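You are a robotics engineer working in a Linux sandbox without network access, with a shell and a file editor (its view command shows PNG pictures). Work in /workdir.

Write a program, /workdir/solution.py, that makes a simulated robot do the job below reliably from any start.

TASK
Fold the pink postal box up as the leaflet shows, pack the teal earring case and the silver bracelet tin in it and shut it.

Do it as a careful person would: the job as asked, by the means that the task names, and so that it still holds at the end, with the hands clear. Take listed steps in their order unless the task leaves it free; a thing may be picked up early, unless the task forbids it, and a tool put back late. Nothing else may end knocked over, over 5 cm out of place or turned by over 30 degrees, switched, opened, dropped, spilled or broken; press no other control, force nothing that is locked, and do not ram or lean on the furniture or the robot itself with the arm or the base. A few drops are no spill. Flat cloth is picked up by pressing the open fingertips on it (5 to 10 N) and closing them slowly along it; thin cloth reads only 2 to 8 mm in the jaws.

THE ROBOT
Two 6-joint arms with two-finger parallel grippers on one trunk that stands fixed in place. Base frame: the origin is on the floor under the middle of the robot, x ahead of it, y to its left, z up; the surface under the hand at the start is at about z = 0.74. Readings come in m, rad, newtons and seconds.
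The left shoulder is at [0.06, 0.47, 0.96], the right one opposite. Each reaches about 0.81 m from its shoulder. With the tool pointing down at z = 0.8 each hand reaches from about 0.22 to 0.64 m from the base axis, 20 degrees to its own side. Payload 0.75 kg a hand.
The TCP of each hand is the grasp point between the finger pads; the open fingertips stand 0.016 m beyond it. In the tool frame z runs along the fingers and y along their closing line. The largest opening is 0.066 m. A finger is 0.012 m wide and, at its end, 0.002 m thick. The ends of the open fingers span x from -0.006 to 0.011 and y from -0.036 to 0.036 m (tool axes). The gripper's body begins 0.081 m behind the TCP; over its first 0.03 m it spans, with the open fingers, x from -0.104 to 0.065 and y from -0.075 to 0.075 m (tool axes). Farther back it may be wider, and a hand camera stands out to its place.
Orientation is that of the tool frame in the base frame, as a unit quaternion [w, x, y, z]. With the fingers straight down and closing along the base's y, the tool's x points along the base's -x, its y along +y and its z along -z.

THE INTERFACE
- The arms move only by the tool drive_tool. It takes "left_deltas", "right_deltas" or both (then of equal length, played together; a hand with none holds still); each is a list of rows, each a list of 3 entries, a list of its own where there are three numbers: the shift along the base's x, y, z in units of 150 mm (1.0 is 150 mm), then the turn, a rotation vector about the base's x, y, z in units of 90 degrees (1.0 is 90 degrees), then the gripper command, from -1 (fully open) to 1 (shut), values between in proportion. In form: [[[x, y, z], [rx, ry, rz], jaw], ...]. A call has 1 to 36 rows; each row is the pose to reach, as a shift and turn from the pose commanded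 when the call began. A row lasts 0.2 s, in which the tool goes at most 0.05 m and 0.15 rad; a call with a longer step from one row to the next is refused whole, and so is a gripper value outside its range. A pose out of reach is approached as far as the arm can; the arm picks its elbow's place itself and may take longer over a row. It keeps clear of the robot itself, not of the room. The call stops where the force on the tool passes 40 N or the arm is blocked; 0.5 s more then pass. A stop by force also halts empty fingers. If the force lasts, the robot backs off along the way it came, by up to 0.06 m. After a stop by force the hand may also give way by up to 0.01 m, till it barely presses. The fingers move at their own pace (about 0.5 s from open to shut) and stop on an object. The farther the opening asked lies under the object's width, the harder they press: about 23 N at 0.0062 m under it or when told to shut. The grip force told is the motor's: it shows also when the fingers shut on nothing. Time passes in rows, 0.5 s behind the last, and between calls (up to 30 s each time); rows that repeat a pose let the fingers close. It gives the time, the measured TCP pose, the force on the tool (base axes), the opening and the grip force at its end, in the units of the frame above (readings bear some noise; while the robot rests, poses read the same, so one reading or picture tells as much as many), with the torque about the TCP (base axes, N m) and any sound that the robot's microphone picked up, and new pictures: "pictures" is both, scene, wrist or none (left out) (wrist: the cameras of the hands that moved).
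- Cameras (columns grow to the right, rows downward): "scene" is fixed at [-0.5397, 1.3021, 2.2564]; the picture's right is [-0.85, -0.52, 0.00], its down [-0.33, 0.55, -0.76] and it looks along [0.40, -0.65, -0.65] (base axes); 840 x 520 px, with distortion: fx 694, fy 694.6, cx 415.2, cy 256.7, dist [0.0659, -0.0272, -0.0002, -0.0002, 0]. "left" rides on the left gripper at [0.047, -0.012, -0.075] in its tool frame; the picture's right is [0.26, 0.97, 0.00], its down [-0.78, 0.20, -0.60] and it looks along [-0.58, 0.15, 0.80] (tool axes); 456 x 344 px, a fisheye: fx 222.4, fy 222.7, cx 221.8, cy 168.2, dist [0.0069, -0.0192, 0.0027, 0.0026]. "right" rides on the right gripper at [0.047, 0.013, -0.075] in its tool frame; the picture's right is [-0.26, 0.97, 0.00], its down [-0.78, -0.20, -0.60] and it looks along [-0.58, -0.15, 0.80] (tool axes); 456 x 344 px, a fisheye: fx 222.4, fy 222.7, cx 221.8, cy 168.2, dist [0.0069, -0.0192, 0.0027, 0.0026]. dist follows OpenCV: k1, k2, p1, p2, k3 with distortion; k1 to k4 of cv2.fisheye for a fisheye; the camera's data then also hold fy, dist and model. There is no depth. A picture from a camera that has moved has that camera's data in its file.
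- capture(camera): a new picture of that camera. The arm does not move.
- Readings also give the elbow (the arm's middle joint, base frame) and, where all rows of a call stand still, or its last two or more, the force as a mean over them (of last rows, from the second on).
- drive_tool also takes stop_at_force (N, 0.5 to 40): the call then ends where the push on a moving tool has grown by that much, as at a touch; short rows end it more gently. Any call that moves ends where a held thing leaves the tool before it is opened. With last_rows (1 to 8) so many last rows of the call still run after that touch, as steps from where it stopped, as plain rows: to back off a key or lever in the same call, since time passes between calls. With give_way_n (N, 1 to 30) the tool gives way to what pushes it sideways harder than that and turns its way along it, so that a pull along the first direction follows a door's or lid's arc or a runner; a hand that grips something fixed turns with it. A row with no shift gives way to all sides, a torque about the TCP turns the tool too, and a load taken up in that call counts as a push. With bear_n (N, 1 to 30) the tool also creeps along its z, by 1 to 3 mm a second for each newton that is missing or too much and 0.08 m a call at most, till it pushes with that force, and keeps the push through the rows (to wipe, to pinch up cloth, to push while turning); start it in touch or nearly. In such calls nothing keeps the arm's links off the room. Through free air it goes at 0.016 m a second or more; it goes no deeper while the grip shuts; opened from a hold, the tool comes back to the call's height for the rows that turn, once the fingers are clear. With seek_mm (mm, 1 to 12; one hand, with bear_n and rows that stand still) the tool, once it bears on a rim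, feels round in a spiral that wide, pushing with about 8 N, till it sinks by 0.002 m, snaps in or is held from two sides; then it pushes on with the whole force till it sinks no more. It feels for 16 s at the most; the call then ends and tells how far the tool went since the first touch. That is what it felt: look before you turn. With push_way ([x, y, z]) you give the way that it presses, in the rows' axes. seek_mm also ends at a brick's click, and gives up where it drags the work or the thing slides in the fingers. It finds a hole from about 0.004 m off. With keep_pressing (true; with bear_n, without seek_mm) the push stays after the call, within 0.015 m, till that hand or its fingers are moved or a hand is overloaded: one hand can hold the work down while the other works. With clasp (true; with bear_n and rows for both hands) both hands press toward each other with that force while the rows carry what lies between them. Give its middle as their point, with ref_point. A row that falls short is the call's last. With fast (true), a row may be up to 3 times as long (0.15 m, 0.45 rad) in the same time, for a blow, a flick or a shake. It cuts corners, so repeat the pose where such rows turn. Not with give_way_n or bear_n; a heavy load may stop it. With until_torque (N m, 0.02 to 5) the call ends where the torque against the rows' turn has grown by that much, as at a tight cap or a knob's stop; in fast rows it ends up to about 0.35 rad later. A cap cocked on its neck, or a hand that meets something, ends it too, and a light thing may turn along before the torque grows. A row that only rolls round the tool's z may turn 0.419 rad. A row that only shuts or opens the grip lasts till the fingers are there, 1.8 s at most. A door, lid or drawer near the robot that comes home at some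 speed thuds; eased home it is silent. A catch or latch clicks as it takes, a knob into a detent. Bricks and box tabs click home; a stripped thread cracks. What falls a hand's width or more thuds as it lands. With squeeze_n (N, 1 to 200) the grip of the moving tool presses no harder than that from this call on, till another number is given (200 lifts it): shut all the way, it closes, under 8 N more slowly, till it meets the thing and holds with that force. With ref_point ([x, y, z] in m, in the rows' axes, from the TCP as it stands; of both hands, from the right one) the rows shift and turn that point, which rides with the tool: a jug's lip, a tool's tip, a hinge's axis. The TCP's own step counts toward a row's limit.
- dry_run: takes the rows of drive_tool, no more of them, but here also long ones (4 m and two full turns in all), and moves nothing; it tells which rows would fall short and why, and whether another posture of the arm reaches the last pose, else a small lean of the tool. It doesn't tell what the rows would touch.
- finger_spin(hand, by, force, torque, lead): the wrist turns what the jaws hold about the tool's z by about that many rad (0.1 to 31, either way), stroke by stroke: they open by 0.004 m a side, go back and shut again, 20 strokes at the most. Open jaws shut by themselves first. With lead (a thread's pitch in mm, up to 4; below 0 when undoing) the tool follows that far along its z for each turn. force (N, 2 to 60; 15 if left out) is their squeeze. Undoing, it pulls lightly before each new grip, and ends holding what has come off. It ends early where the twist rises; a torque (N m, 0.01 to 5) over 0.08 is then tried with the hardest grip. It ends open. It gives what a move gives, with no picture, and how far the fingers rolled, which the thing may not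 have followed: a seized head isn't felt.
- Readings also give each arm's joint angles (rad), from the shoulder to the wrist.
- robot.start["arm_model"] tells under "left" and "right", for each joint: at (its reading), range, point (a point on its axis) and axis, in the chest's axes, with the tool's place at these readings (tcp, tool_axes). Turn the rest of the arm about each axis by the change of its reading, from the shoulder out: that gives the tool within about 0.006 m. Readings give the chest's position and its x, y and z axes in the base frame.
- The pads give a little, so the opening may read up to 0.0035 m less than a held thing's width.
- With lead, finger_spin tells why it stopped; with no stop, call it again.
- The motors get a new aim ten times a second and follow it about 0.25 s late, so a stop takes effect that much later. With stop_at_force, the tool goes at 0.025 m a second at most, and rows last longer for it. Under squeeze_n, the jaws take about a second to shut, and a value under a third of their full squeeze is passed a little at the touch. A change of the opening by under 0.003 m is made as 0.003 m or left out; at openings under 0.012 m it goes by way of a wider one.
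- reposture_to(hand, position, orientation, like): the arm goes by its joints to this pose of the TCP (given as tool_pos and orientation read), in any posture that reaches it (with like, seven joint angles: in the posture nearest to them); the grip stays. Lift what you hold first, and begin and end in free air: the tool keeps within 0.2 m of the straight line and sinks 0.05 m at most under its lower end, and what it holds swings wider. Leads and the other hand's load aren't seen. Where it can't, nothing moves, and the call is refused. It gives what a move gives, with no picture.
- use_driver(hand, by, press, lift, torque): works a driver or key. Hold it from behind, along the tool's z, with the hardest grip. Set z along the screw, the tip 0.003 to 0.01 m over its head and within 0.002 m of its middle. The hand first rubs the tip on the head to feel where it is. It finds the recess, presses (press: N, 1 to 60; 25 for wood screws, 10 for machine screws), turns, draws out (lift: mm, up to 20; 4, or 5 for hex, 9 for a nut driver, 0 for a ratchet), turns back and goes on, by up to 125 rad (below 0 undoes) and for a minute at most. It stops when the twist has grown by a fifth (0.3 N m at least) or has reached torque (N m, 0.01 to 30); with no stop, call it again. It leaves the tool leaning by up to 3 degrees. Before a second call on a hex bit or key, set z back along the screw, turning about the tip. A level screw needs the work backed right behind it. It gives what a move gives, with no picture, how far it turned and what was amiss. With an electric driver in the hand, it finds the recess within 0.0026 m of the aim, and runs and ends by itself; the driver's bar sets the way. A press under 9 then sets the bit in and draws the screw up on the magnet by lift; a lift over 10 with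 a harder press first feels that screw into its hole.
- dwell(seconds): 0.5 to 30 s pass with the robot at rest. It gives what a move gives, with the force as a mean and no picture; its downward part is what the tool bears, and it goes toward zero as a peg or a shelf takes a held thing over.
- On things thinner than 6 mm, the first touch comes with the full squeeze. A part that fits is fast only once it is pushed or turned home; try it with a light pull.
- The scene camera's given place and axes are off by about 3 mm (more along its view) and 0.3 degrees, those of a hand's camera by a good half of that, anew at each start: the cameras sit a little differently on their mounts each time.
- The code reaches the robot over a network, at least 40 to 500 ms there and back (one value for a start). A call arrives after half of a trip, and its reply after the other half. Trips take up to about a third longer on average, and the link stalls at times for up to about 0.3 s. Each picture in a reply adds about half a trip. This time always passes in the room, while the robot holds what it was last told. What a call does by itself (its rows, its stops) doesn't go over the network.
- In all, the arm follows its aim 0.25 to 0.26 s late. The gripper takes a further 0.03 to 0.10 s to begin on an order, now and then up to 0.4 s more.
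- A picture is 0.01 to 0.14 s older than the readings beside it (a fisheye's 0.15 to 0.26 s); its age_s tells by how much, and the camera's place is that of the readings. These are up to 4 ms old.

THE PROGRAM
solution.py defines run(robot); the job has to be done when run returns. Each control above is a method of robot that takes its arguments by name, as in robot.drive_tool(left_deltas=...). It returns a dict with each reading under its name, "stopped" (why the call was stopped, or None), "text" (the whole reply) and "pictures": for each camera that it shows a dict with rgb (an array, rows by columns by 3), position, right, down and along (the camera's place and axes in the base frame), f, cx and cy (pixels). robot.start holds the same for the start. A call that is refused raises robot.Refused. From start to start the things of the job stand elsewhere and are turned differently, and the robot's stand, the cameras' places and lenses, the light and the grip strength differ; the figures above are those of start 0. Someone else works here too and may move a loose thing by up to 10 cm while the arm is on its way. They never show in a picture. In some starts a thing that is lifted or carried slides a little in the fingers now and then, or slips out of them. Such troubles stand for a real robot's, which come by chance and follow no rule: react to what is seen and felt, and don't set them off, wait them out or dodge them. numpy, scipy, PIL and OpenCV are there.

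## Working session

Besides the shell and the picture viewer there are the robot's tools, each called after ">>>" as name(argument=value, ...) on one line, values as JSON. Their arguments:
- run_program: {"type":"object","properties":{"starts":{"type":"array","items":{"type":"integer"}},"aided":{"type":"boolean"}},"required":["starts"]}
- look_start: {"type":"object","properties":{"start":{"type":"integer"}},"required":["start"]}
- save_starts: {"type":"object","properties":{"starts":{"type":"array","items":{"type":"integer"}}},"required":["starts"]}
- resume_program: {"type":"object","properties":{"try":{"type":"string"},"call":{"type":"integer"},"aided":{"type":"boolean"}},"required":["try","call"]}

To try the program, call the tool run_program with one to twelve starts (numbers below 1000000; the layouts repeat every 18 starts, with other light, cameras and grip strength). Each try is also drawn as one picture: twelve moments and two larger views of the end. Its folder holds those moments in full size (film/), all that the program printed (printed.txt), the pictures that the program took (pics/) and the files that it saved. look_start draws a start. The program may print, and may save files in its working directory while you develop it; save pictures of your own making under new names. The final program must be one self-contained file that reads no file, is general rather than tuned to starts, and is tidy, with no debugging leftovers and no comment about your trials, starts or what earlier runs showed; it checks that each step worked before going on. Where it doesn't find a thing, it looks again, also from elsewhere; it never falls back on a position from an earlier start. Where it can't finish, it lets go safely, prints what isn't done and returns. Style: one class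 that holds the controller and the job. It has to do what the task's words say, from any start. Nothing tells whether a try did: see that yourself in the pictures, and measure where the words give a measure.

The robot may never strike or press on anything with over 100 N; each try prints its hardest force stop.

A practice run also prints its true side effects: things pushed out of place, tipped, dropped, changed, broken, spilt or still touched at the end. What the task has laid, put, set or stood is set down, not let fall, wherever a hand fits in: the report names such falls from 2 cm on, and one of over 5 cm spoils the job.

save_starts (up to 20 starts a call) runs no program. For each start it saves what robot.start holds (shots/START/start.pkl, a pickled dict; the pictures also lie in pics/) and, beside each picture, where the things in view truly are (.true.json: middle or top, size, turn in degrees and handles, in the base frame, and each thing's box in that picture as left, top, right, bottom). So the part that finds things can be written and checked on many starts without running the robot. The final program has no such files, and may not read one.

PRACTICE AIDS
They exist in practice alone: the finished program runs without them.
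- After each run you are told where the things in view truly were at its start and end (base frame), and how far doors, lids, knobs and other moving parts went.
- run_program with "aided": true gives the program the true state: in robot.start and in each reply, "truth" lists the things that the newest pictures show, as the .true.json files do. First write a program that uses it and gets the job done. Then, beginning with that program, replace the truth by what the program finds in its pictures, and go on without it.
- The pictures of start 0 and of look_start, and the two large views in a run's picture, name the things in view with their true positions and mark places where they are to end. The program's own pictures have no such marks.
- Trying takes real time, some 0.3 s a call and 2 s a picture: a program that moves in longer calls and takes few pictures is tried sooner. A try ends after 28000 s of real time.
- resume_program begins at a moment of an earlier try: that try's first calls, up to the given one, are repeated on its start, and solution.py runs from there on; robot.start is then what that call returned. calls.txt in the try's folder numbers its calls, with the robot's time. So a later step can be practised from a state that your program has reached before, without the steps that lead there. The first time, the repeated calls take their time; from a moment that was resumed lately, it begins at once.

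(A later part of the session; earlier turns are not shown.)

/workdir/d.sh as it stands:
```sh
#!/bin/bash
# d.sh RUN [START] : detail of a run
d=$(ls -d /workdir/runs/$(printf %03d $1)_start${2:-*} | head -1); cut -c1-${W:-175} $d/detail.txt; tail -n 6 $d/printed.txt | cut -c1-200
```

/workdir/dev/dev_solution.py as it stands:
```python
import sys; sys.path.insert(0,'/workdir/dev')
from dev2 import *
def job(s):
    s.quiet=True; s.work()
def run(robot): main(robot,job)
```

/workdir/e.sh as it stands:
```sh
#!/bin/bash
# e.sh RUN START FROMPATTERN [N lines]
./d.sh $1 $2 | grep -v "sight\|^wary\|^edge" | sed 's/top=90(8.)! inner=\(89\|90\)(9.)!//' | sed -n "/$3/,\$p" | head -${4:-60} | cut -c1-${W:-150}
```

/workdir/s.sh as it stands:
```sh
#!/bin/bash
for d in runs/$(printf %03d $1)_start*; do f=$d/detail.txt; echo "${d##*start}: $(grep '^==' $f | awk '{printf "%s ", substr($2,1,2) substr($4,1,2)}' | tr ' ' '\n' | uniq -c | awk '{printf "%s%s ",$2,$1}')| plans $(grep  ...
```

>>> run_program(starts=[51,60,76,100,122,143,156])

```text
start 51: the program ran to its end; ended at 1527 s after 495 calls; force stops 0; side effects: none; picture: runs/092_start51/film.png
truly, at the start (base frame, m): pink postal box middle [0.323, 0.171, 0.741], turned -121.0 degrees; teal earring case middle [0.662, -0.156, 0.757], turned 74.0 degrees; pink postal box inside top [0.325, 0.17, 0.743], turned -121.0 degrees; silver bracelet tin middle [0.579, -0.122, 0.757], turned 68.0 degrees; pink postal box left side middle [0.383, 0.271, 0.741], turned to -0.0 degrees (shut 90.0, open 0.0); pink postal box back wall middle [0.401, 0.125, 0.741], turned to -0.0 degrees (shut 90.0, open 0.0); pink postal box left back ear middle [0.458, 0.226, 0.741], turned to 0.0 degrees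 (shut 90.0, open 0.0); pink postal box front wall middle [0.245, 0.218, 0.741], turned to -0.0 degrees (shut 90.0, open 0.0); pink postal box left front ear middle [0.307, 0.315, 0.741], turned to -0.0 degrees (shut 90.0, open 0.0); pink postal box wall top middle [0.218, 0.234, 0.741], turned to -0.0 degrees (shut 90.0, open 0.0); pink postal box lid middle [0.475, 0.081, 0.741], turned to -0.0 degrees (shut 90.0, open 0.0); pink postal box left lid wing middle [0.53, 0.168, 0.741], turned to 0.0 degrees (shut 90.0, open 0.0); pink postal box right side middle [0.264, 0.072, 0.741], turned to -0.0 degrees (shut 90.0, open 0.0); pink postal box right back ear middle [0.34, 0.027, 0.741], turned to 0.0 degrees (shut 90.0, open 0.0); pink postal box inner wall middle [0.19, 0.251, 0.741], turned to -0.0 degrees (shut 90.0, open 0.0); pink postal box right front ear middle [0.189, 0.117, 0.741], turned to -0.0 degrees (shut 90.0, open 0.0)
truly, at the end (base frame, m): pink postal box middle [0.307, 0.131, 0.741], turned -138.0 degrees; teal earring case middle [0.329, 0.148, 0.752], turned 134.0 degrees; pink postal box inside top [0.308, 0.129, 0.743], turned -138.0 degrees; silver bracelet tin middle [0.281, 0.109, 0.752], turned 84.0 degrees; pink postal box wall top middle [0.268, 0.174, 0.8], turned to 82.0 degrees (shut 90.0, open 0.0); pink postal box left side middle [0.372, 0.189, 0.771], turned to 89.4 degrees (shut 90.0, open 0.0); pink postal box front wall middle [0.266, 0.176, 0.771], turned to 89.6 degrees (shut 90.0, open 0.0); pink postal box inner wall middle [0.271, 0.171, 0.772], turned to 97.2 degrees (shut 90.0, open 0.0); pink postal box left lid wing middle [0.43, 0.114, 0.847], turned to 96.7 degrees (shut 90.0, open 0.0); pink postal box lid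 flap middle [0.382, 0.048, 0.912], turned to 56.6 degrees (shut 90.0, open 0.0); pink postal box left back ear middle [0.389, 0.126, 0.771], turned to 90.1 degrees (shut 90.0, open 0.0); pink postal box lid middle [0.384, 0.046, 0.84], turned to 27.9 degrees (shut 90.0, open 0.0)
truly, parts that move: pink postal box left side turns from 90 (shut) to 0 (open) degrees: -0 at the start, -0 to 151.3 on the way, 89.4 at the end; pink postal box back wall turns from 90 (shut) to 0 (open) degrees: -0 at the start, -0.6 to 90.5 on the way, 90.4 at the end; pink postal box left back ear turns from 90 (shut) to 0 (open) degrees: 0 at the start, -44.8 to 155.2 on the way, 90.1 at the end; pink postal box front wall turns from 90 (shut) to 0 (open) degrees: -0 at the start, -0.1 to 90.5 on the way, 89.6 at the end; pink postal box left front ear turns from 90 (shut) to 0 (open) degrees: -0 at the start, -44.9 to 153.2 on the way, 89.6 at the end; pink postal box wall top turns from 90 (shut) to 0 (open) degrees: -0 at the start, -0 to 97.7 on the way, 82 at the end; pink postal box lid turns from 90 (shut) to 0 (open) degrees: -0 at the start, -0.5 to 54.9 on the way, 27.9 at the end; pink postal box left lid wing turns from 90 (shut) to 0 (open) degrees: 0 at the start, 0 to 167 on the way, 96.7 at the end
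shutting the lid: the arm fell short
drawing back: the arm fell short
drawing back: the arm fell short
drawing back: the arm fell short
Given up: the hands do not come free. Not done: shutting the lid
drawing back: the arm fell short

start 60: the program ran to its end; ended at 1565 s after 533 calls; force stops 0; side effects: none; picture: runs/092_start60/film.png
truly, at the start (base frame, m): pink postal box middle [0.3, 0.159, 0.741], turned -137.0 degrees; teal earring case middle [0.567, -0.157, 0.757], turned -50.0 degrees; pink postal box inside top [0.301, 0.157, 0.743], turned -137.0 degrees; silver bracelet tin middle [0.642, -0.107, 0.757], turned -56.0 degrees; pink postal box left side middle [0.384, 0.238, 0.741], turned to -0.0 degrees (shut 90.0, open 0.0); pink postal box left back ear middle [0.444, 0.174, 0.741], turned to 0.0 degrees (shut 90.0, open 0.0); pink postal box back wall middle [0.362, 0.093, 0.741], turned to -0.0 degrees (shut 90.0, open 0.0); pink postal box left front ear middle [0.324, 0.302, 0.741], turned to -0.0 degrees (shut 90.0, open 0.0); pink postal box front wall middle [0.238, 0.225, 0.741], turned to -0.0 degrees (shut 90.0, open 0.0); pink postal box left lid wing middle [0.498, 0.099, 0.741], turned to 0.0 degrees (shut 90.0, open 0.0); pink postal box lid middle [0.421, 0.031, 0.741], turned to -0.0 degrees (shut 90.0, open 0.0); pink postal box wall top middle [0.215, 0.248, 0.741], turned to -0.0 degrees (shut 90.0, open 0.0); pink postal box right side middle [0.216, 0.079, 0.741], turned to -0.0 degrees (shut 90.0, open 0.0); pink postal box right back ear middle [0.276, 0.016, 0.741], turned to 0.0 degrees (shut 90.0, open 0.0); pink postal box inner wall middle [0.193, 0.271, 0.741], turned to -0.0 degrees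 (shut 90.0, open 0.0); pink postal box right front ear middle [0.156, 0.143, 0.741], turned to -0.0 degrees (shut 90.0, open 0.0)
truly, at the end (base frame, m): pink postal box inside top [0.329, 0.05, 0.743], turned -139.0 degrees; pink postal box wall top middle [0.29, 0.096, 0.8], turned to 81.0 degrees (shut 90.0, open 0.0); pink postal box front wall middle [0.287, 0.098, 0.771], turned to 89.6 degrees (shut 90.0, open 0.0); pink postal box left side middle [0.393, 0.109, 0.771], turned to 89.9 degrees (shut 90.0, open 0.0); pink postal box inner wall middle [0.292, 0.093, 0.772], turned to 98.2 degrees (shut 90.0, open 0.0)
truly, parts that move: pink postal box left side turns from 90 (shut) to 0 (open) degrees: -0 at the start, -0 to 156.7 on the way, 89.9 at the end; pink postal box left back ear turns from 90 (shut) to 0 (open) degrees: 0 at the start, -64.7 to 154.1 on the way, 89.6 at the end; pink postal box back wall turns from 90 (shut) to 0 (open) degrees: -0 at the start, -0.7 to 90.5 on the way, 88 at the end; pink postal box left front ear turns from 90 (shut) to 0 (open) degrees: -0 at the start, -64.7 to 154.8 on the way, 89.6 at the end; pink postal box front wall turns from 90 (shut) to 0 (open) degrees: -0 at the start, -0.1 to 90.5 on the way, 89.6 at the end; pink postal box left lid wing turns from 90 (shut) to 0 (open) degrees: 0 at the start, 0 to 167.8 on the way, 93.8 at the end; pink postal box lid turns from 90 (shut) to 0 (open) degrees: -0 at the start, -0.3 to 95.4 on the way, 95.3 at the end; pink postal box wall top turns from 90 (shut) to 0 (open) degrees: -0 at the start, -0 to 97.1 on the way, 81 at the end
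The box is folded, packed and shut.

start 76: the program ran to its end; ended at 1714 s after 540 calls; force stops 0; side effects: none; picture: runs/092_start76/film.png
truly, at the start (base frame, m): pink postal box middle [0.321, 0.15, 0.741], turned -161.0 degrees; teal earring case middle [0.659, -0.179, 0.757], turned 65.0 degrees; pink postal box inside top [0.322, 0.148, 0.743], turned -161.0 degrees; silver bracelet tin middle [0.583, -0.132, 0.757], turned 59.0 degrees; pink postal box front wall middle [0.292, 0.235, 0.741], turned to -0.0 degrees (shut 90.0, open 0.0); pink postal box wall top middle [0.281, 0.266, 0.741], turned to -0.0 degrees (shut 90.0, open 0.0); pink postal box back wall middle [0.351, 0.064, 0.741], turned to -0.0 degrees (shut 90.0, open 0.0); pink postal box right side middle [0.212, 0.112, 0.741], turned to -0.0 degrees (shut 90.0, open 0.0); pink postal box left side middle [0.431, 0.188, 0.741], turned to -0.0 degrees (shut 90.0, open 0.0); pink postal box right front ear middle [0.184, 0.195, 0.741], turned to -0.0 degrees (shut 90.0, open 0.0); pink postal box inner wall middle [0.271, 0.296, 0.741], turned to -0.0 degrees (shut 90.0, open 0.0); pink postal box left front ear middle [0.402, 0.27, 0.741], turned to -0.0 degrees (shut 90.0, open 0.0); pink postal box right back ear middle [0.241, 0.029, 0.741], turned to 0.0 degrees (shut 90.0, open 0.0); pink postal box left back ear middle [0.459, 0.105, 0.741], turned to 0.0 degrees (shut 90.0, open 0.0); pink postal box lid middle [0.379, -0.017, 0.741], turned to -0.0 degrees (shut 90.0, open 0.0); pink postal box right lid wing middle [0.283, -0.053, 0.741], turned to 0.0 degrees (shut 90.0, open 0.0)
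truly, at the end (base frame, m): pink postal box middle [0.281, 0.095, 0.741], turned -134.0 degrees; teal earring case middle [0.257, 0.069, 0.752], turned 47.0 degrees; pink postal box inside top [0.282, 0.094, 0.743], turned -134.0 degrees; silver bracelet tin middle [0.3, 0.115, 0.752], turned 75.0 degrees; leaflet middle [0.592, 0.387, 0.873], turned -34.0 degrees; pink postal box wall top middle [0.238, 0.135, 0.8], turned to 81.3 degrees (shut 90.0, open 0.0); pink postal box left side middle [0.34, 0.157, 0.771], turned to 90.1 degrees (shut 90.0, open 0.0); pink postal box left lid wing middle [0.403, 0.088, 0.848], turned to 98.0 degrees (shut 90.0, open 0.0); pink postal box front wall middle [0.236, 0.138, 0.771], turned to 89.6 degrees (shut 90.0, open 0.0); pink postal box inner wall middle [0.241, 0.133, 0.772], turned to 97.9 degrees (shut 90.0, open 0.0); pink postal box lid flap middle [0.359, 0.02, 0.912], turned to 58.6 degrees (shut 90.0, open 0.0)
truly, parts that move: pink postal box front wall turns from 90 (shut) to 0 (open) degrees: -0 at the start, -0.1 to 90.5 on the way, 89.6 at the end; pink postal box wall top turns from 90 (shut) to 0 (open) degrees: -0 at the start, -0.1 to 97.4 on the way, 81.3 at the end; pink postal box back wall turns from 90 (shut) to 0 (open) degrees: -0 at the start, -0.7 to 90.5 on the way, 48.4 at the end; pink postal box right side turns from 90 (shut) to 0 (open) degrees: -0 at the start, -0 to 153.4 on the way, 89.7 at the end; pink postal box left side turns from 90 (shut) to 0 (open) degrees: -0 at the start, -0 to 159.1 on the way, 90.1 at the end; pink postal box right front ear turns from 90 (shut) to 0 (open) degrees: -0 at the start, -52.5 to 152.3 on the way, 89.6 at the end; pink postal box inner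 wall turns from 90 (shut) to 0 (open) degrees: -0 at the start, -0.1 to 109.6 on the way, 97.9 at the end; pink postal box left front ear turns from 90 (shut) to 0 (open) degrees: -0 at the start, -72 to 153 on the way, 89.6 at the end
shutting the lid: the arm fell short
drawing back: the arm fell short
drawing back: the arm fell short
drawing back: the arm fell short
Given up: the hands do not come free. Not done: shutting the lid

start 100: the program ran to its end; ended at 878 s after 270 calls; force stops 1, the hardest at 40 N; side effects: none; picture: runs/092_start100/film.png
truly, at the start (base frame, m): pink postal box middle [0.374, 0.208, 0.741], turned -169.0 degrees; teal earring case middle [0.648, -0.132, 0.757], turned 81.0 degrees; pink postal box inside top [0.374, 0.207, 0.743], turned -169.0 degrees; silver bracelet tin middle [0.562, -0.108, 0.757], turned 75.0 degrees; pink postal box front wall middle [0.356, 0.297, 0.741], turned to -0.0 degrees (shut 90.0, open 0.0); pink postal box left side middle [0.487, 0.231, 0.741], turned to -0.0 degrees (shut 90.0, open 0.0); pink postal box left front ear middle [0.47, 0.317, 0.741], turned to -0.0 degrees (shut 90.0, open 0.0); pink postal box wall top middle [0.35, 0.329, 0.741], turned to -0.0 degrees (shut 90.0, open 0.0); pink postal box back wall middle [0.392, 0.119, 0.741], turned to -0.0 degrees (shut 90.0, open 0.0); pink postal box inner wall middle [0.343, 0.36, 0.741], turned to -0.0 degrees (shut 90.0, open 0.0); pink postal box left back ear middle [0.504, 0.145, 0.741], turned to 0.0 degrees (shut 90.0, open 0.0); leaflet middle [0.628, 0.37, 0.873], turned -62.0 degrees; pink postal box right side middle [0.26, 0.185, 0.741], turned to -0.0 degrees (shut 90.0, open 0.0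); pink postal box right front ear middle [0.243, 0.271, 0.741], turned to -0.0 degrees (shut 90.0, open 0.0); pink postal box right back ear middle [0.278, 0.1, 0.741], turned to 0.0 degrees (shut 90.0, open 0.0); pink postal box lid middle [0.408, 0.035, 0.741], turned to -0.0 degrees (shut 90.0, open 0.0)
truly, at the end (base frame, m): pink postal box middle [0.355, 0.115, 0.742], turned -180.0 degrees; teal earring case middle [0.648, -0.132, 0.757], turned 81.0 degrees; pink postal box inside top [0.355, 0.113, 0.743], turned -180.0 degrees; silver bracelet tin middle [0.562, -0.108, 0.757], turned 75.0 degrees; pink postal box right back ear middle [0.298, 0.057, 0.771], turned to 91.0 degrees (shut 90.0, open 0.0); pink postal box right side middle [0.268, 0.114, 0.771], turned to 88.8 degrees (shut 90.0, open 0.0); pink postal box right front ear middle [0.297, 0.173, 0.771], turned to 88.6 degrees (shut 90.0, open 0.0); pink postal box left back ear middle [0.411, 0.057, 0.77], turned to 89.3 degrees (shut 90.0, open 0.0); pink postal box back wall middle [0.355, 0.024, 0.742], turned to -0.0 degrees (shut 90.0, open 0.0); pink postal box left front ear middle [0.411, 0.174, 0.769], turned to 88.7 degrees (shut 90.0, open 0.0); pink postal box left side middle [0.44, 0.115, 0.771], turned to 91.9 degrees (shut 90.0, open 0.0); pink postal box front wall middle [0.354, 0.206, 0.742], turned to 0.0 degrees (shut 90.0, open 0.0); pink postal box wall top middle [0.354, 0.238, 0.742], turned to 5.8 degrees (shut 90.0, open 0.0); pink postal box lid middle [0.356, -0.061, 0.742], turned to 0.0 degrees (shut 90.0, open 0.0); pink postal box right lid wing middle [0.253, -0.065, 0.742], turned to 0.3 degrees (shut 90.0, open 0.0); pink postal box inner wall middle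 [0.354, 0.268, 0.753], turned to 17.3 degrees (shut 90.0, open 0.0)
truly, parts that move: pink postal box front wall turns from 90 (shut) to 0 (open) degrees: -0 at the start, -0.1 to 0.4 on the way, 0 at the end; pink postal box left side turns from 90 (shut) to 0 (open) degrees: -0 at the start, -0 to 159.1 on the way, 91.9 at the end; pink postal box left front ear turns from 90 (shut) to 0 (open) degrees: -0 at the start, -71.9 to 152.5 on the way, 88.7 at the end; pink postal box wall top turns from 90 (shut) to 0 (open) degrees: -0 at the start, -0 to 23 on the way, 5.8 at the end; pink postal box back wall turns from 90 (shut) to 0 (open) degrees: -0 at the start, -0.4 to 0.2 on the way, -0 at the end; pink postal box inner wall turns from 90 (shut) to 0 (open) degrees: -0 at the start, -0 to 44.7 on the way, 17.3 at the end; pink postal box left back ear turns from 90 (shut) to 0 (open) degrees: 0 at the start, -71.9 to 152.8 on the way, 89.3 at the end; pink postal box right side turns from 90 (shut) to 0 (open) degrees: -0 at the start, -0 to 154.3 on the way, 88.8 at the end
looking at the box: stopped in row 7 (right hand): the force on the tool passed its limit at 40 N (the readings are from after the stop) (hand on the other arm); the commanded pose is now the measured one
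drawing back: the arm fell short
drawing back: the arm fell short
looking at the box: the arm fell short
drawing back: the arm fell short
drawing back: the arm fell short
drawing back: the arm fell short
Given up: the hands do not come free. Not done: lifting the inner wall, locking the inner wall, raising a wing, raising a wing, raising the flap, raising the back wall, packing the earring case, packing the bracelet tin, shutting the lid
drawing back: the arm fell short
drawing back: the arm fell short

start 122: the program ran to its end; ended at 1672 s after 604 calls; force stops 1, the hardest at 40 N; side effects: none; picture: runs/092_start122/film.png
truly, at the start (base frame, m): pink postal box middle [0.341, 0.102, 0.741], turned -156.0 degrees; teal earring case middle [0.666, -0.165, 0.757], turned 180.0 degrees; pink postal box inside top [0.342, 0.101, 0.743], turned -156.0 degrees; silver bracelet tin middle [0.656, -0.255, 0.757], turned 174.0 degrees; pink postal box front wall middle [0.303, 0.185, 0.741], turned to -0.0 degrees (shut 90.0, open 0.0); pink postal box wall top middle [0.29, 0.214, 0.741], turned to -0.0 degrees (shut 90.0, open 0.0); pink postal box back wall middle [0.378, 0.02, 0.741], turned to -0.0 degrees (shut 90.0, open 0.0); pink postal box left side middle [0.446, 0.15, 0.741], turned to -0.0 degrees (shut 90.0, open 0.0); pink postal box right side middle [0.236, 0.054, 0.741], turned to -0.0 degrees (shut 90.0, open 0.0); pink postal box left front ear middle [0.41, 0.23, 0.741], turned to -0.0 degrees (shut 90.0, open 0.0); pink postal box inner wall middle [0.277, 0.243, 0.741], turned to -0.0 degrees (shut 90.0, open 0.0); pink postal box right front ear middle [0.199, 0.134, 0.741], turned to -0.0 degrees (shut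 90.0, open 0.0); pink postal box left back ear middle [0.482, 0.07, 0.741], turned to 0.0 degrees (shut 90.0, open 0.0); pink postal box right back ear middle [0.272, -0.025, 0.741], turned to 0.0 degrees (shut 90.0, open 0.0); pink postal box lid middle [0.414, -0.058, 0.741], turned to -0.0 degrees (shut 90.0, open 0.0); pink postal box left lid wing middle [0.509, -0.018, 0.741], turned to 0.0 degrees (shut 90.0, open 0.0)
truly, at the end (base frame, m): pink postal box middle [0.399, -0.026, 0.741], turned 120.0 degrees; teal earring case middle [0.409, -0.053, 0.752], turned 120.0 degrees; pink postal box inside top [0.397, -0.027, 0.743], turned 120.0 degrees; silver bracelet tin middle [0.367, 0.022, 0.752], turned 73.0 degrees; pink postal box left lid wing middle [0.305, -0.173, 0.816], turned to 94.9 degrees (shut 90.0, open 0.0); leaflet middle [0.572, 0.36, 0.873], turned -41.0 degrees; pink postal box lid flap middle [0.213, -0.134, 0.847], turned to 54.9 degrees (shut 90.0, open 0.0); pink postal box lid middle [0.258, -0.107, 0.796], turned to 0.6 degrees (shut 90.0, open 0.0)
truly, parts that move: pink postal box front wall turns from 90 (shut) to 0 (open) degrees: -0 at the start, -0.1 to 90.5 on the way, 89.6 at the end; pink postal box wall top turns from 90 (shut) to 0 (open) degrees: -0 at the start, -0 to 82 on the way, 78.4 at the end; pink postal box back wall turns from 90 (shut) to 0 (open) degrees: -0 at the start, -0.7 to 73.7 on the way, 28.1 at the end; pink postal box left side turns from 90 (shut) to 0 (open) degrees: -0 at the start, -0 to 146.5 on the way, 88.7 at the end; pink postal box right side turns from 90 (shut) to 0 (open) degrees: -0 at the start, -0 to 150.8 on the way, 89 at the end; pink postal box left front ear turns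 from 90 (shut) to 0 (open) degrees: -0 at the start, -27.9 to 147.9 on the way, 89.6 at the end; pink postal box inner wall turns from 90 (shut) to 0 (open) degrees: -0 at the start, -0 to 132.2 on the way, 100.7 at the end; pink postal box right front ear turns from 90 (shut) to 0 (open) degrees: -0 at the start, -43 to 149.6 on the way, 89.6 at the end
locking the inner wall: stopped in row 3 (left hand): the force on the tool passed its limit at 40 N (the readings are from after the stop); the commanded pose is now the measured one
packing the bracelet tin: stopped in row 7 (right hand): the held thing left the tool; the commanded pose is now the measured one
packing the bracelet tin: the box is not where it was
looking at the box: the box cannot be made out
looking at the box: the box cannot be made out
looking at the box: the box cannot be made out
Given up: the box cannot be made out. Not done: packing the bracelet tin, shutting the lid

start 143: the program ran to its end; ended at 1677 s after 546 calls; force stops 1, the hardest at 40 N; side effects: none; picture: runs/092_start143/film.png
truly, at the start (base frame, m): pink postal box middle [0.305, 0.269, 0.741], turned -158.0 degrees; teal earring case middle [0.579, -0.133, 0.757], turned -24.0 degrees; pink postal box inside top [0.306, 0.267, 0.743], turned -158.0 degrees; silver bracelet tin middle [0.625, -0.055, 0.757], turned -30.0 degrees; pink postal box left side middle [0.412, 0.313, 0.741], turned to -0.0 degrees (shut 90.0, open 0.0); pink postal box left front ear middle [0.379, 0.394, 0.741], turned to -0.0 degrees (shut 90.0, open 0.0); pink postal box left back ear middle [0.445, 0.231, 0.741], turned to 0.0 degrees (shut 90.0, open 0.0); pink postal box front wall middle [0.271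, 0.353, 0.741], turned to -0.0 degrees (shut 90.0, open 0.0); pink postal box back wall middle [0.339, 0.185, 0.741], turned to -0.0 degrees (shut 90.0, open 0.0); leaflet middle [0.53, 0.446, 0.873], turned -32.0 degrees; pink postal box wall top middle [0.258, 0.383, 0.741], turned to -0.0 degrees (shut 90.0, open 0.0); pink postal box inner wall middle [0.246, 0.412, 0.741], turned to -0.0 degrees (shut 90.0, open 0.0); pink postal box lid flap middle [0.403, 0.031, 0.741], turned to -0.0 degrees (shut 90.0, open 0.0); pink postal box right side middle [0.198, 0.225, 0.741], turned to -0.0 degrees (shut 90.0, open 0.0); pink postal box left lid wing middle [0.468, 0.142, 0.741], turned to 0.0 degrees (shut 90.0, open 0.0); pink postal box lid middle [0.372, 0.106, 0.741], turned to -0.0 degrees (shut 90.0, open 0.0)
truly, at the end (base frame, m): pink postal box inside top [0.318, 0.151, 0.743], turned -134.0 degrees; leaflet middle [0.53, 0.446, 0.873], turned -32.0 degrees; pink postal box wall top middle [0.275, 0.193, 0.8], turned to 81.3 degrees (shut 90.0, open 0.0); pink postal box left front ear middle [0.315, 0.234, 0.771], turned to 89.6 degrees (shut 90.0, open 0.0); pink postal box left side middle [0.377, 0.214, 0.771], turned to 89.9 degrees (shut 90.0, open 0.0); pink postal box left lid wing middle [0.376, 0.205, 0.775], turned to 97.7 degrees (shut 90.0, open 0.0); pink postal box front wall middle [0.272, 0.195, 0.771], turned to 89.6 degrees (shut 90.0, open 0.0); pink postal box inner wall middle [0.278, 0.19, 0.772], turned to 98.0 degrees (shut 90.0, open 0.0); pink postal box lid flap middle [0.281, 0.187, 0.768], turned to 84.5 degrees (shut 90.0, open 0.0); pink postal box lid middle [0.322, 0.147, 0.796], turned to 95.3 degrees (shut 90.0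, open 0.0); pink postal box back wall middle [0.362, 0.108, 0.771], turned to 88.1 degrees (shut 90.0, open 0.0); pink postal box right lid wing middle [0.267, 0.092, 0.776], turned to 102.1 degrees (shut 90.0, open 0.0)
truly, parts that move: pink postal box left side turns from 90 (shut) to 0 (open) degrees: -0 at the start, -0 to 154.9 on the way, 89.9 at the end; pink postal box left front ear turns from 90 (shut) to 0 (open) degrees: -0 at the start, -57.6 to 152.3 on the way, 89.6 at the end; pink postal box left back ear turns from 90 (shut) to 0 (open) degrees: 0 at the start, -57.6 to 155.2 on the way, 89.5 at the end; pink postal box front wall turns from 90 (shut) to 0 (open) degrees: -0 at the start, -0 to 90.6 on the way, 89.6 at the end; pink postal box back wall turns from 90 (shut) to 0 (open) degrees: -0 at the start, -0.7 to 90.4 on the way, 88.1 at the end; pink postal box wall top turns from 90 (shut) to 0 (open) degrees: -0 at the start, -0.1 to 98.7 on the way, 81.3 at the end; pink postal box inner wall turns from 90 (shut) to 0 (open) degrees: -0 at the start, -0.1 to 109.6 on the way, 98 at the end; pink postal box lid flap turns from 90 (shut) to 0 (open) degrees: -0 at the start, -0 to 109 on the way, 84.5 at the end
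locking the inner wall: stopped in row 4 (left hand): the force on the tool passed its limit at 40 N (the readings are from after the stop); the commanded pose is now the measured one
The box is folded, packed and shut.

start 156: the program ran to its end; ended at 1388 s after 506 calls; force stops 0; side effects: none; picture: runs/092_start156/film.png
truly, at the start (base frame, m): pink postal box middle [0.322, 0.154, 0.741], turned -112.0 degrees; teal earring case middle [0.597, -0.185, 0.757], turned -98.0 degrees; pink postal box inside top [0.324, 0.154, 0.743], turned -112.0 degrees; silver bracelet tin middle [0.685, -0.207, 0.757], turned -104.0 degrees; pink postal box back wall middle [0.407, 0.121, 0.741], turned to -0.0 degrees (shut 90.0, open 0.0); pink postal box front wall middle [0.238, 0.188, 0.741], turned to -0.0 degrees (shut 90.0, open 0.0); pink postal box right side middle [0.28, 0.047, 0.741], turned to -0.0 degrees (shut 90.0, open 0.0); pink postal box left side middle [0.365, 0.262, 0.741], turned to -0.0 degrees (shut 90.0, open 0.0); pink postal box wall top middle [0.208, 0.2, 0.741], turned to -0.0 degrees (shut 90.0, open 0.0); pink postal box right back ear middle [0.361, 0.015, 0.741], turned to 0.0 degrees (shut 90.0, open 0.0); pink postal box left back ear middle [0.446, 0.23, 0.741], turned to 0.0 degrees (shut 90.0, open 0.0); pink postal box right front ear middle [0.198, 0.079, 0.741], turned to -0.0 degrees (shut 90.0, open 0.0); pink postal box left front ear middle [0.283, 0.294, 0.741], turned to -0.0 degrees (shut 90.0, open 0.0); pink postal box inner wall middle [0.178, 0.211, 0.741], turned to -0.0 degrees (shut 90.0, open 0.0); pink postal box lid middle [0.486, 0.09, 0.741], turned to -0.0 degrees (shut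 90.0, open 0.0); pink postal box right lid wing middle [0.451, -0.007, 0.741], turned to 0.0 degrees (shut 90.0, open 0.0)
truly, at the end (base frame, m): pink postal box inside top [0.326, 0.057, 0.743], turned -147.0 degrees; leaflet middle [0.568, 0.332, 0.873], turned -32.0 degrees; pink postal box wall top middle [0.293, 0.108, 0.8], turned to 86.0 degrees (shut 90.0, open 0.0); pink postal box front wall middle [0.292, 0.111, 0.771], turned to 89.5 degrees (shut 90.0, open 0.0); pink postal box inner wall middle [0.295, 0.105, 0.771], turned to 93.3 degrees (shut 90.0, open 0.0)
truly, parts that move: pink postal box back wall turns from 90 (shut) to 0 (open) degrees: -0 at the start, -0.8 to 90.5 on the way, 88 at the end; pink postal box front wall turns from 90 (shut) to 0 (open) degrees: -0 at the start, -0 to 90.5 on the way, 89.5 at the end; pink postal box right side turns from 90 (shut) to 0 (open) degrees: -0 at the start, -0 to 150.4 on the way, 89.9 at the end; pink postal box left side turns from 90 (shut) to 0 (open) degrees: -0 at the start, -0 to 153.7 on the way, 89.8 at the end; pink postal box wall top turns from 90 (shut) to 0 (open) degrees: -0 at the start, -0 to 97.7 on the way, 86 at the end; pink postal box right back ear turns from 90 (shut) to 0 (open) degrees: 0 at the start, -41.1 to 153 on the way, 89.5 at the end; pink postal box left back ear turns from 90 (shut) to 0 (open) degrees: 0 at the start, -53.9 to 154 on the way, 89.6 at the end; pink postal box right front ear turns from 90 (shut) to 0 (open) degrees: -0 at the start, -41.1 to 153.1 on the way, 89.6 at the end
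The box is folded, packed and shut.
```

```bash
cd /workdir; cp dev/dev_solution.py solution.py; ls runs/092_start51 runs/092_start51/film; tail -n 12 runs/092_start51/calls.txt; tail -n 5 runs/092_start76/calls.txt
```

```text
runs/092_start51:
calls.txt
film
film.png
pics
printed.txt
solution.py

runs/092_start51/film:
00_0s.png
01_48s.png
02_92s.png
03_171s.png
04_248s.png
05_349s.png
06_487s.png
07_682s.png
08_901s.png
09_1120s.png
10_1315s.png
11_1527s.png
482 1505.7 s drive_tool
483 1507.2 s drive_tool
484 1509.3 s drive_tool
485 1510.2 s reposture_to
486 1511.2 s reposture_to
487 1512.6 s drive_tool
488 1513.6 s reposture_to
489 1514.5 s reposture_to
490 1516.0 s drive_tool
491 1517.5 s drive_tool
492 1522.5 s drive_tool
493 1527.2 s drive_tool
536 1703.5 s drive_tool
537 1704.5 s reposture_to
538 1705.6 s reposture_to
539 1710.0 s drive_tool
540 1714.2 s drive_tool
```

>>> run_program(starts=[51,76,100,122], aided=true)

```text
start 51: the program ran to its end; ended at 1555 s after 533 calls; force stops 0; side effects: none; picture: runs/093_start51/film.png
truly, at the start (base frame, m): pink postal box middle [0.323, 0.171, 0.741], turned -121.0 degrees; teal earring case middle [0.662, -0.156, 0.757], turned 74.0 degrees; pink postal box inside top [0.325, 0.17, 0.743], turned -121.0 degrees; silver bracelet tin middle [0.579, -0.122, 0.757], turned 68.0 degrees; pink postal box left side middle [0.383, 0.271, 0.741], turned to -0.0 degrees (shut 90.0, open 0.0); pink postal box back wall middle [0.401, 0.125, 0.741], turned to -0.0 degrees (shut 90.0, open 0.0); pink postal box left back ear middle [0.458, 0.226, 0.741], turned to 0.0 degrees (shut 90.0, open 0.0); pink postal box front wall middle [0.245, 0.218, 0.741], turned to -0.0 degrees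 (shut 90.0, open 0.0); pink postal box left front ear middle [0.307, 0.315, 0.741], turned to -0.0 degrees (shut 90.0, open 0.0); pink postal box wall top middle [0.218, 0.234, 0.741], turned to -0.0 degrees (shut 90.0, open 0.0); pink postal box lid middle [0.475, 0.081, 0.741], turned to -0.0 degrees (shut 90.0, open 0.0); pink postal box left lid wing middle [0.53, 0.168, 0.741], turned to 0.0 degrees (shut 90.0, open 0.0); pink postal box right side middle [0.264, 0.072, 0.741], turned to -0.0 degrees (shut 90.0, open 0.0); pink postal box right back ear middle [0.34, 0.027, 0.741], turned to 0.0 degrees (shut 90.0, open 0.0); pink postal box inner wall middle [0.19, 0.251, 0.741], turned to -0.0 degrees (shut 90.0, open 0.0); pink postal box right front ear middle [0.189, 0.117, 0.741], turned to -0.0 degrees (shut 90.0, open 0.0)
truly, at the end (base frame, m): pink postal box middle [0.327, 0.123, 0.741], turned -139.0 degrees; pink postal box inside top [0.328, 0.121, 0.743], turned -139.0 degrees; pink postal box wall top middle [0.288, 0.166, 0.799], turned to 93.6 degrees (shut 90.0, open 0.0); pink postal box front wall middle [0.286, 0.169, 0.771], turned to 89.6 degrees (shut 90.0, open 0.0); pink postal box left side middle [0.392, 0.18, 0.771], turned to 89.8 degrees (shut 90.0, open 0.0); pink postal box inner wall middle [0.29, 0.164, 0.77], turned to 86.4 degrees (shut 90.0, open 0.0); pink postal box left lid wing middle [0.39, 0.171, 0.776], turned to 96.7 degrees (shut 90.0, open 0.0); pink postal box lid flap middle [0.293, 0.161, 0.77], turned to 84.3 degrees (shut 90.0, open 0.0); pink postal box lid middle [0.331, 0.117, 0.797], turned to 94.6 degrees (shut 90.0, open 0.0)
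truly, parts that move: pink postal box left side turns from 90 (shut) to 0 (open) degrees: -0 at the start, -0 to 157.5 on the way, 89.8 at the end; pink postal box back wall turns from 90 (shut) to 0 (open) degrees: -0 at the start, -0.6 to 90.5 on the way, 88 at the end; pink postal box left back ear turns from 90 (shut) to 0 (open) degrees: 0 at the start, -66 to 155.2 on the way, 89.5 at the end; pink postal box front wall turns from 90 (shut) to 0 (open) degrees: -0 at the start, -0 to 90.5 on the way, 89.6 at the end; pink postal box left front ear turns from 90 (shut) to 0 (open) degrees: -0 at the start, -66 to 152.8 on the way, 89.6 at the end; pink postal box wall top turns from 90 (shut) to 0 (open) degrees: -0 at the start, -0.1 to 97.7 on the way, 93.6 at the end; pink postal box lid turns from 90 (shut) to 0 (open) degrees: -0 at the start, -0.6 to 94.8 on the way, 94.6 at the end; pink postal box left lid wing turns from 90 (shut) to 0 (open) degrees: 0 at the start, 0 to 168.7 on the way, 96.7 at the end
The box is folded, packed and shut.

start 76: the program ran to its end; ended at 1648 s after 520 calls; force stops 0; side effects: none; picture: runs/093_start76/film.png
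truly, at the start (base frame, m): pink postal box middle [0.321, 0.15, 0.741], turned -161.0 degrees; teal earring case middle [0.659, -0.179, 0.757], turned 65.0 degrees; pink postal box inside top [0.322, 0.148, 0.743], turned -161.0 degrees; silver bracelet tin middle [0.583, -0.132, 0.757], turned 59.0 degrees; pink postal box front wall middle [0.292, 0.235, 0.741], turned to -0.0 degrees (shut 90.0, open 0.0); pink postal box wall top middle [0.281, 0.266, 0.741], turned to -0.0 degrees (shut 90.0, open 0.0); pink postal box back wall middle [0.351, 0.064, 0.741], turned to -0.0 degrees (shut 90.0, open 0.0); pink postal box right side middle [0.212, 0.112, 0.741], turned to -0.0 degrees (shut 90.0, open 0.0); pink postal box left side middle [0.431, 0.188, 0.741], turned to -0.0 degrees (shut 90.0, open 0.0); pink postal box right front ear middle [0.184, 0.195, 0.741], turned to -0.0 degrees (shut 90.0, open 0.0); pink postal box inner wall middle [0.271, 0.296, 0.741], turned to -0.0 degrees (shut 90.0, open 0.0); pink postal box left front ear middle [0.402, 0.27, 0.741], turned to -0.0 degrees (shut 90.0, open 0.0); pink postal box right back ear middle [0.241, 0.029, 0.741], turned to 0.0 degrees (shut 90.0, open 0.0); pink postal box left back ear middle [0.459, 0.105, 0.741], turned to 0.0 degrees (shut 90.0, open 0.0); pink postal box lid middle [0.379, -0.017, 0.741], turned to -0.0 degrees (shut 90.0, open 0.0); pink postal box right lid wing middle [0.283, -0.053, 0.741], turned to 0.0 degrees (shut 90.0, open 0.0)
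truly, at the end (base frame, m): pink postal box inside top [0.317, 0.072, 0.743], turned -147.0 degrees; leaflet middle [0.592, 0.387, 0.873], turned -34.0 degrees; pink postal box wall top middle [0.284, 0.122, 0.8], turned to 81.2 degrees (shut 90.0, open 0.0); pink postal box left front ear middle [0.332, 0.153, 0.771], turned to 89.6 degrees (shut 90.0, open 0.0); pink postal box front wall middle [0.283, 0.125, 0.771], turned to 89.6 degrees (shut 90.0, open 0.0); pink postal box inner wall middle [0.286, 0.119, 0.772], turned to 98.1 degrees (shut 90.0, open 0.0); pink postal box lid flap middle [0.289, 0.115, 0.768], turned to 84.5 degrees (shut 90.0, open 0.0); pink postal box left side middle [0.389, 0.12, 0.771], turned to 90.0 degrees (shut 90.0, open 0.0)
truly, parts that move: pink postal box front wall turns from 90 (shut) to 0 (open) degrees: -0 at the start, -0.1 to 90.5 on the way, 89.6 at the end; pink postal box wall top turns from 90 (shut) to 0 (open) degrees: -0 at the start, -0 to 97.1 on the way, 81.2 at the end; pink postal box back wall turns from 90 (shut) to 0 (open) degrees: -0 at the start, -0.7 to 90.5 on the way, 88.1 at the end; pink postal box right side turns from 90 (shut) to 0 (open) degrees: -0 at the start, -0 to 155.4 on the way, 89.9 at the end; pink postal box left side turns from 90 (shut) to 0 (open) degrees: -0 at the start, -0 to 158.8 on the way, 90 at the end; pink postal box right front ear turns from 90 (shut) to 0 (open) degrees: -0 at the start, -59.4 to 154.6 on the way, 89.6 at the end; pink postal box inner wall turns from 90 (shut) to 0 (open) degrees: -0 at the start, -0.1 to 109.9 on the way, 98.1 at the end; pink postal box left front ear turns from 90 (shut) to 0 (open) degrees: -0 at the start, -71.2 to 151.8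 on the way, 89.6 at the end
The box is folded, packed and shut.

start 100: the program ran to its end; ended at 2232 s after 740 calls; force stops 1, the hardest at 42 N; side effects: none; picture: runs/093_start100/film.png
truly, at the start (base frame, m): pink postal box middle [0.374, 0.208, 0.741], turned -169.0 degrees; teal earring case middle [0.648, -0.132, 0.757], turned 81.0 degrees; pink postal box inside top [0.374, 0.207, 0.743], turned -169.0 degrees; silver bracelet tin middle [0.562, -0.108, 0.757], turned 75.0 degrees; pink postal box front wall middle [0.356, 0.297, 0.741], turned to -0.0 degrees (shut 90.0, open 0.0); pink postal box left side middle [0.487, 0.231, 0.741], turned to -0.0 degrees (shut 90.0, open 0.0); pink postal box left front ear middle [0.47, 0.317, 0.741], turned to -0.0 degrees (shut 90.0, open 0.0); pink postal box wall top middle [0.35, 0.329, 0.741], turned to -0.0 degrees (shut 90.0, open 0.0); pink postal box back wall middle [0.392, 0.119, 0.741], turned to -0.0 degrees (shut 90.0, open 0.0); pink postal box inner wall middle [0.343, 0.36, 0.741], turned to -0.0 degrees (shut 90.0, open 0.0); pink postal box left back ear middle [0.504, 0.145, 0.741], turned to 0.0 degrees (shut 90.0, open 0.0); leaflet middle [0.628, 0.37, 0.873], turned -62.0 degrees; pink postal box right side middle [0.26, 0.185, 0.741], turned to -0.0 degrees (shut 90.0, open 0.0); pink postal box right front ear middle [0.243, 0.271, 0.741], turned to -0.0 degrees (shut 90.0, open 0.0); pink postal box right back ear middle [0.278, 0.1, 0.741], turned to 0.0 degrees (shut 90.0, open 0.0); pink postal box lid middle [0.408, 0.035, 0.741], turned to -0.0 degrees (shut 90.0, open 0.0)
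truly, at the end (base frame, m): pink postal box middle [0.398, 0.09, 0.741], turned 144.0 degrees; teal earring case middle [0.42, 0.067, 0.752], turned 56.0 degrees; pink postal box inside top [0.397, 0.089, 0.743], turned 144.0 degrees; silver bracelet tin middle [0.373, 0.108, 0.752], turned 9.0 degrees; leaflet middle [0.628, 0.37, 0.873], turned -62.0 degrees; pink postal box right side middle [0.328, 0.142, 0.771], turned to 90.1 degrees (shut 90.0, open 0.0); pink postal box wall top middle [0.433, 0.137, 0.8], turned to 85.7 degrees (shut 90.0, open 0.0); pink postal box right lid wing middle [0.28, 0.066, 0.839], turned to 93.9 degrees (shut 90.0, open 0.0); pink postal box front wall middle [0.435, 0.14, 0.771], turned to 89.5 degrees (shut 90.0, open 0.0); pink postal box inner wall middle [0.43, 0.134, 0.771], turned to 93.6 degrees (shut 90.0, open 0.0)
truly, parts that move: pink postal box front wall turns from 90 (shut) to 0 (open) degrees: -0 at the start, -0.1 to 90.6 on the way, 89.5 at the end; pink postal box left side turns from 90 (shut) to 0 (open) degrees: -0 at the start, -0 to 158.6 on the way, 90.1 at the end; pink postal box left front ear turns from 90 (shut) to 0 (open) degrees: -0 at the start, -71 to 154.6 on the way, 89.6 at the end; pink postal box wall top turns from 90 (shut) to 0 (open) degrees: -0 at the start, -0 to 97.7 on the way, 85.7 at the end; pink postal box back wall turns from 90 (shut) to 0 (open) degrees: -0 at the start, -0.8 to 91.1 on the way, 39.6 at the end; pink postal box inner wall turns from 90 (shut) to 0 (open) degrees: -0 at the start, -0.4 to 109.6 on the way, 93.6 at the end; pink postal box left back ear turns from 90 (shut) to 0 (open) degrees: 0 at the start, -70.9 to 152.3 on the way, 88.7 at the end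; pink postal box right side turns from 90 (shut) to 0 (open) degrees: -0 at the start, -0.1 to 155.4 on the way, 90.1 at the end
shutting the lid: the arm fell short
shutting the lid: the flap does not go in
shutting the lid: the lid does not come over
shutting the lid: stopped in row 13 (left hand): the force on the tool passed its limit at 42 N (the readings are from after the stop); the commanded pose is now the measured one
Given up: shutting the lid did not work. Not done: shutting the lid

start 122: the program ran to its end; ended at 1615 s after 614 calls; force stops 0; side effects: none; picture: runs/093_start122/film.png
truly, at the start (base frame, m): pink postal box middle [0.341, 0.102, 0.741], turned -156.0 degrees; teal earring case middle [0.666, -0.165, 0.757], turned 180.0 degrees; pink postal box inside top [0.342, 0.101, 0.743], turned -156.0 degrees; silver bracelet tin middle [0.656, -0.255, 0.757], turned 174.0 degrees; pink postal box front wall middle [0.303, 0.185, 0.741], turned to -0.0 degrees (shut 90.0, open 0.0); pink postal box wall top middle [0.29, 0.214, 0.741], turned to -0.0 degrees (shut 90.0, open 0.0); pink postal box back wall middle [0.378, 0.02, 0.741], turned to -0.0 degrees (shut 90.0, open 0.0); pink postal box left side middle [0.446, 0.15, 0.741], turned to -0.0 degrees (shut 90.0, open 0.0); pink postal box right side middle [0.236, 0.054, 0.741], turned to -0.0 degrees (shut 90.0, open 0.0); pink postal box left front ear middle [0.41, 0.23, 0.741], turned to -0.0 degrees (shut 90.0, open 0.0); pink postal box inner wall middle [0.277, 0.243, 0.741], turned to -0.0 degrees (shut 90.0, open 0.0); pink postal box right front ear middle [0.199, 0.134, 0.741], turned to -0.0 degrees (shut 90.0, open 0.0); pink postal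 box left back ear middle [0.482, 0.07, 0.741], turned to 0.0 degrees (shut 90.0, open 0.0); pink postal box right back ear middle [0.272, -0.025, 0.741], turned to 0.0 degrees (shut 90.0, open 0.0); pink postal box lid middle [0.414, -0.058, 0.741], turned to -0.0 degrees (shut 90.0, open 0.0); pink postal box left lid wing middle [0.509, -0.018, 0.741], turned to 0.0 degrees (shut 90.0, open 0.0)
truly, at the end (base frame, m): pink postal box inside top [0.34, 0.053, 0.743], turned -131.0 degrees; leaflet middle [0.573, 0.36, 0.873], turned -41.0 degrees; pink postal box wall top middle [0.294, 0.092, 0.8], turned to 76.8 degrees (shut 90.0, open 0.0); pink postal box left side middle [0.395, 0.12, 0.771], turned to 89.8 degrees (shut 90.0, open 0.0)
truly, parts that move: pink postal box front wall turns from 90 (shut) to 0 (open) degrees: -0 at the start, -4 to 91 on the way, 89.7 at the end; pink postal box wall top turns from 90 (shut) to 0 (open) degrees: -0 at the start, -0 to 79.8 on the way, 76.8 at the end; pink postal box back wall turns from 90 (shut) to 0 (open) degrees: -0 at the start, -0.7 to 90.5 on the way, 88 at the end; pink postal box left side turns from 90 (shut) to 0 (open) degrees: -0 at the start, -0 to 156.7 on the way, 89.8 at the end; pink postal box right side turns from 90 (shut) to 0 (open) degrees: -0 at the start, -0 to 150.1 on the way, 89.9 at the end; pink postal box left front ear turns from 90 (shut) to 0 (open) degrees: -0 at the start, -63.6 to 152.4 on the way, 89.6 at the end; pink postal box inner wall turns from 90 (shut) to 0 (open) degrees: -0 at the start, -0 to 120.3 on the way, 102.4 at the end; pink postal box right front ear turns from 90 (shut) to 0 (open) degrees: -0 at the start, -39.5 to 148.2 on the way, 89.6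 at the end
The box is folded, packed and shut.
```

```bash
cd /workdir; ./s.sh 93; W=230 ./e.sh 93 100 "== shut" 200 | grep -v "^lack" | head -90
```

```text
100: rasi2 tuea4 liin1 loin1 rawi2 rafl1 raba1 paea1 pabr1 shli5 | plans 6.3 3.3 3.1 | slides 13 | END 740 t 2231.4 real 1070
122: rasi2 tuea4 liin1 loin3 rawi2 rafl1 raba1 paea1 pabr1 shli1 | plans 4.4 3.1 | slides 7 | END 614 t 1614.5 real 802
51: rasi2 tuea4 liin1 loin1 rawi2 rafl1 raba1 paea1 pabr1 shli1 | plans 3.3 | slides 9 | END 533 t 1555.3 real 767
76: rasi2 tuea4 liin1 loin1 rawi2 rafl1 raba1 paea1 pabr1 shli1 | plans | slides 10 | END 520 t 1647.9 real 766
== shutting the lid #484 t=1519 real=729
plan right 2.7 at 0.31,0.13,225
shut #484 right [  0.   0. -20.  -1.] [  0.   0. -45.   1.]
  look #485 l sh 0.71 n 201 err -2,-5,0,0.8 
  inspect #501  sh 0.75 n 117 err -1,-8,0,-0.0  back=89(90) lid=45(42) flap=40(48)! eB+=85(90)! eB-=85(90)!
  inspect #516  sh 0.78 n 103 err -3,-6,0,1.2  back=90(89) lid=87(72)! flap=74(100)! eB+=85(90)! eB-=85(90)!
  inspect #519  sh 0.88 n 64 err -3,-8,0,0.8  back=89(90) lid=57(56) flap=65(64) eB+=85(90)! eB-=85(90)!
  route #519 cost 1.6
   >> 532 left hand out of reach, approached as far as the arm can: row 4 (row 4: the arm would meet the robot's body; short by 0.004 m and 0.0 rad)
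RECOVER 532 None []
  inspect #542  sh 0.90 n 402 err 2,-5,0,0.1  back=49(49) lid=41(42) flap=65(64) eB+=86(90)!
== shutting the lid #542 t=1654 real=806
slide #542 left 0.2 by 0.14,0.03,-24
  look #544 l sh 0.82 n 65 err 3,-7,0,0.3 
  inspect #553  sh 0.82 n 470 err 5,-5,0,0.3  eB+=87(90)
plan right 0.5 at 0.40,0.13,156
shut #553 right [ 0.  0. 20. -1.] [ 0.  0.  0. -1.]
  look #554 l sh 0.74 n 163 err 6,-4,-1,0.5 
  inspect #571  sh 0.90 n 204 err 5,-4,0,0.5  back=86(86) lid=76(75) flap=59(61) eB+=87(89)
  inspect #576  sh 0.83 n 142 err 7,-8,0,0.5  back=84(87) lid=86(83) flap=55(56) eB+=87(90)
  inspect #579  sh 0.91 n 221 err 6,-7,0,0.8  back=86(87) lid=85(83) flap=55(56) eB+=87(90)
  inspect #584  sh 0.84 n 172 err 5,-5,0,0.8  back=90(90) lid=83(82) flap=53(53) eB+=87(92)! eB-=88(92)
  inspect #587  sh 0.80 n 179 err 5,-6,0,0.7  back=86(87) lid=84(84) flap=53(53) eB+=87(90)
  inspect #593  sh 0.94 n 122 err 6,-8,0,0.5  back=87(90) lid=85(82) flap=52(52) eB+=87(90)
RECOVER 594 None []
  inspect #604  sh 0.87 n 565 err 5,-5,0,0.4  back=49(51) lid=51(50) flap=54(52)
== shutting the lid #604 t=1854 real=900
plan right 0.7 at 0.41,0.12,152
shut #604 right [ 15.   0. -30.   1.] [-15.   0.   0.   1.]
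  look #605 l sh 0.79 n 135 err 5,-3,-0,0.5 
  inspect #623  sh 0.62 n 140 err 5,-8,0,0.2  back=77(87)! lid=83(84) flap=48(53)! eB+=87(90)
RECOVER 623 None []
  inspect #633  sh 0.77 n 306 err 5,-5,0,0.3 
== shutting the lid #633 t=1920 real=930
plan right 3.1 at 0.41,0.14,152
shut #633 right [-15.   0.  30.  -1.] [15.  0.  0. -1.]
  look #635 l sh 0.77 n 180 err 6,-4,-0,0.5 
  inspect #653  sh 0.66 n 118 err -1,13,0,2.2  back=99(87)! lid=58(84)! flap=52(51) eB-=87(90)
  inspect #665  sh 0.83 n 126 err 6,-5,0,0.4  back=90(90) lid=75(82)! flap=88(52)! eB+=85(92)! eB-=87(92)!
lag #668 72 -1 -2,2,0
lag #669 64 2 -3,2,4
lag #670 59 5 -4,3,10
lag #671 53 6 -6,4,13
  inspect #677  sh 0.86 n 380 err 5,-4,0,0.1 back=52(52) lid=55(55) flap=2(3) eB+=85(89)
== shutting the lid #677 t=2044 real=990
plan right 3.0 at 0.40,0.11,151
shut #677 right [ 0.  0. 30. -1.] [ 0.  0. 15. -1.]
  look #679 l sh 0.66 n 199 err 6,-4,-1,0.4 
  inspect #696  sh 0.61 n 92 err 0,3,0,-2.7 inner=90(92) back=89(88) lid=81(91)! flap=-11(-10) eB+=85(90)! eB-=87(90)
  inspect #701  sh 0.81 n 76 err 8,-4,0,1.4 top=90(86) inner=90(93) back=89(88) lid=87(90) flap=33(7)! eB+=85(90)! eB-=87(90)
  inspect #704  sh 0.71 n 131 err 4,-6,0,-0.2 top=90(86) inner=90(93) back=84(88) lid=89(90) flap=9(7) eB+=85(90)! eB-=87(90)
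  inspect #710  sh 0.77 n 94 err 6,-8,0,0.7 top=90(86) inner=90(93) back=94(90) lid=82(87)! flap=35(16)! eB+=85(91)! eB-=87(90)
  inspect #713  sh 0.86 n 123 err 6,-4,0,0.9 top=90(86) inner=90(93) back=88(88) lid=90(89) flap=15(14) eB+=85(90)! eB-=87(90)
   >> 716 stopped in row 13 (left hand): the force on the tool passed its limit at 42 N (the readings are from after the stop); the commanded pose is now the me
RECOVER 716 None []
  inspect #727  sh 0.42 n 75 err 1,7,0,0.7 top=90(86) inner=90(94)! back=52(39)! lid=55(46)! flap=-0(15)! eB+=85(89)
  inspect #732  sh 0.88 n 589 err 5,-4,0,0.7 top=90(86) inner=90(94)! lid=50(46) flap=6(15)! eB+=85(89)
RECOVER 732 None []
END 740 t 2231.4 real 1070
shutting the lid: the arm fell short
shutting the lid: the flap does not go in
shutting the lid: the lid does not come over
shutting the lid: stopped in row 13 (left hand): the force on the tool passed its limit at 42 N (the readings are from after the stop); the commanded pose is now the measured one
Given up: shutting the lid did not work. Not done: shutting the lid
```

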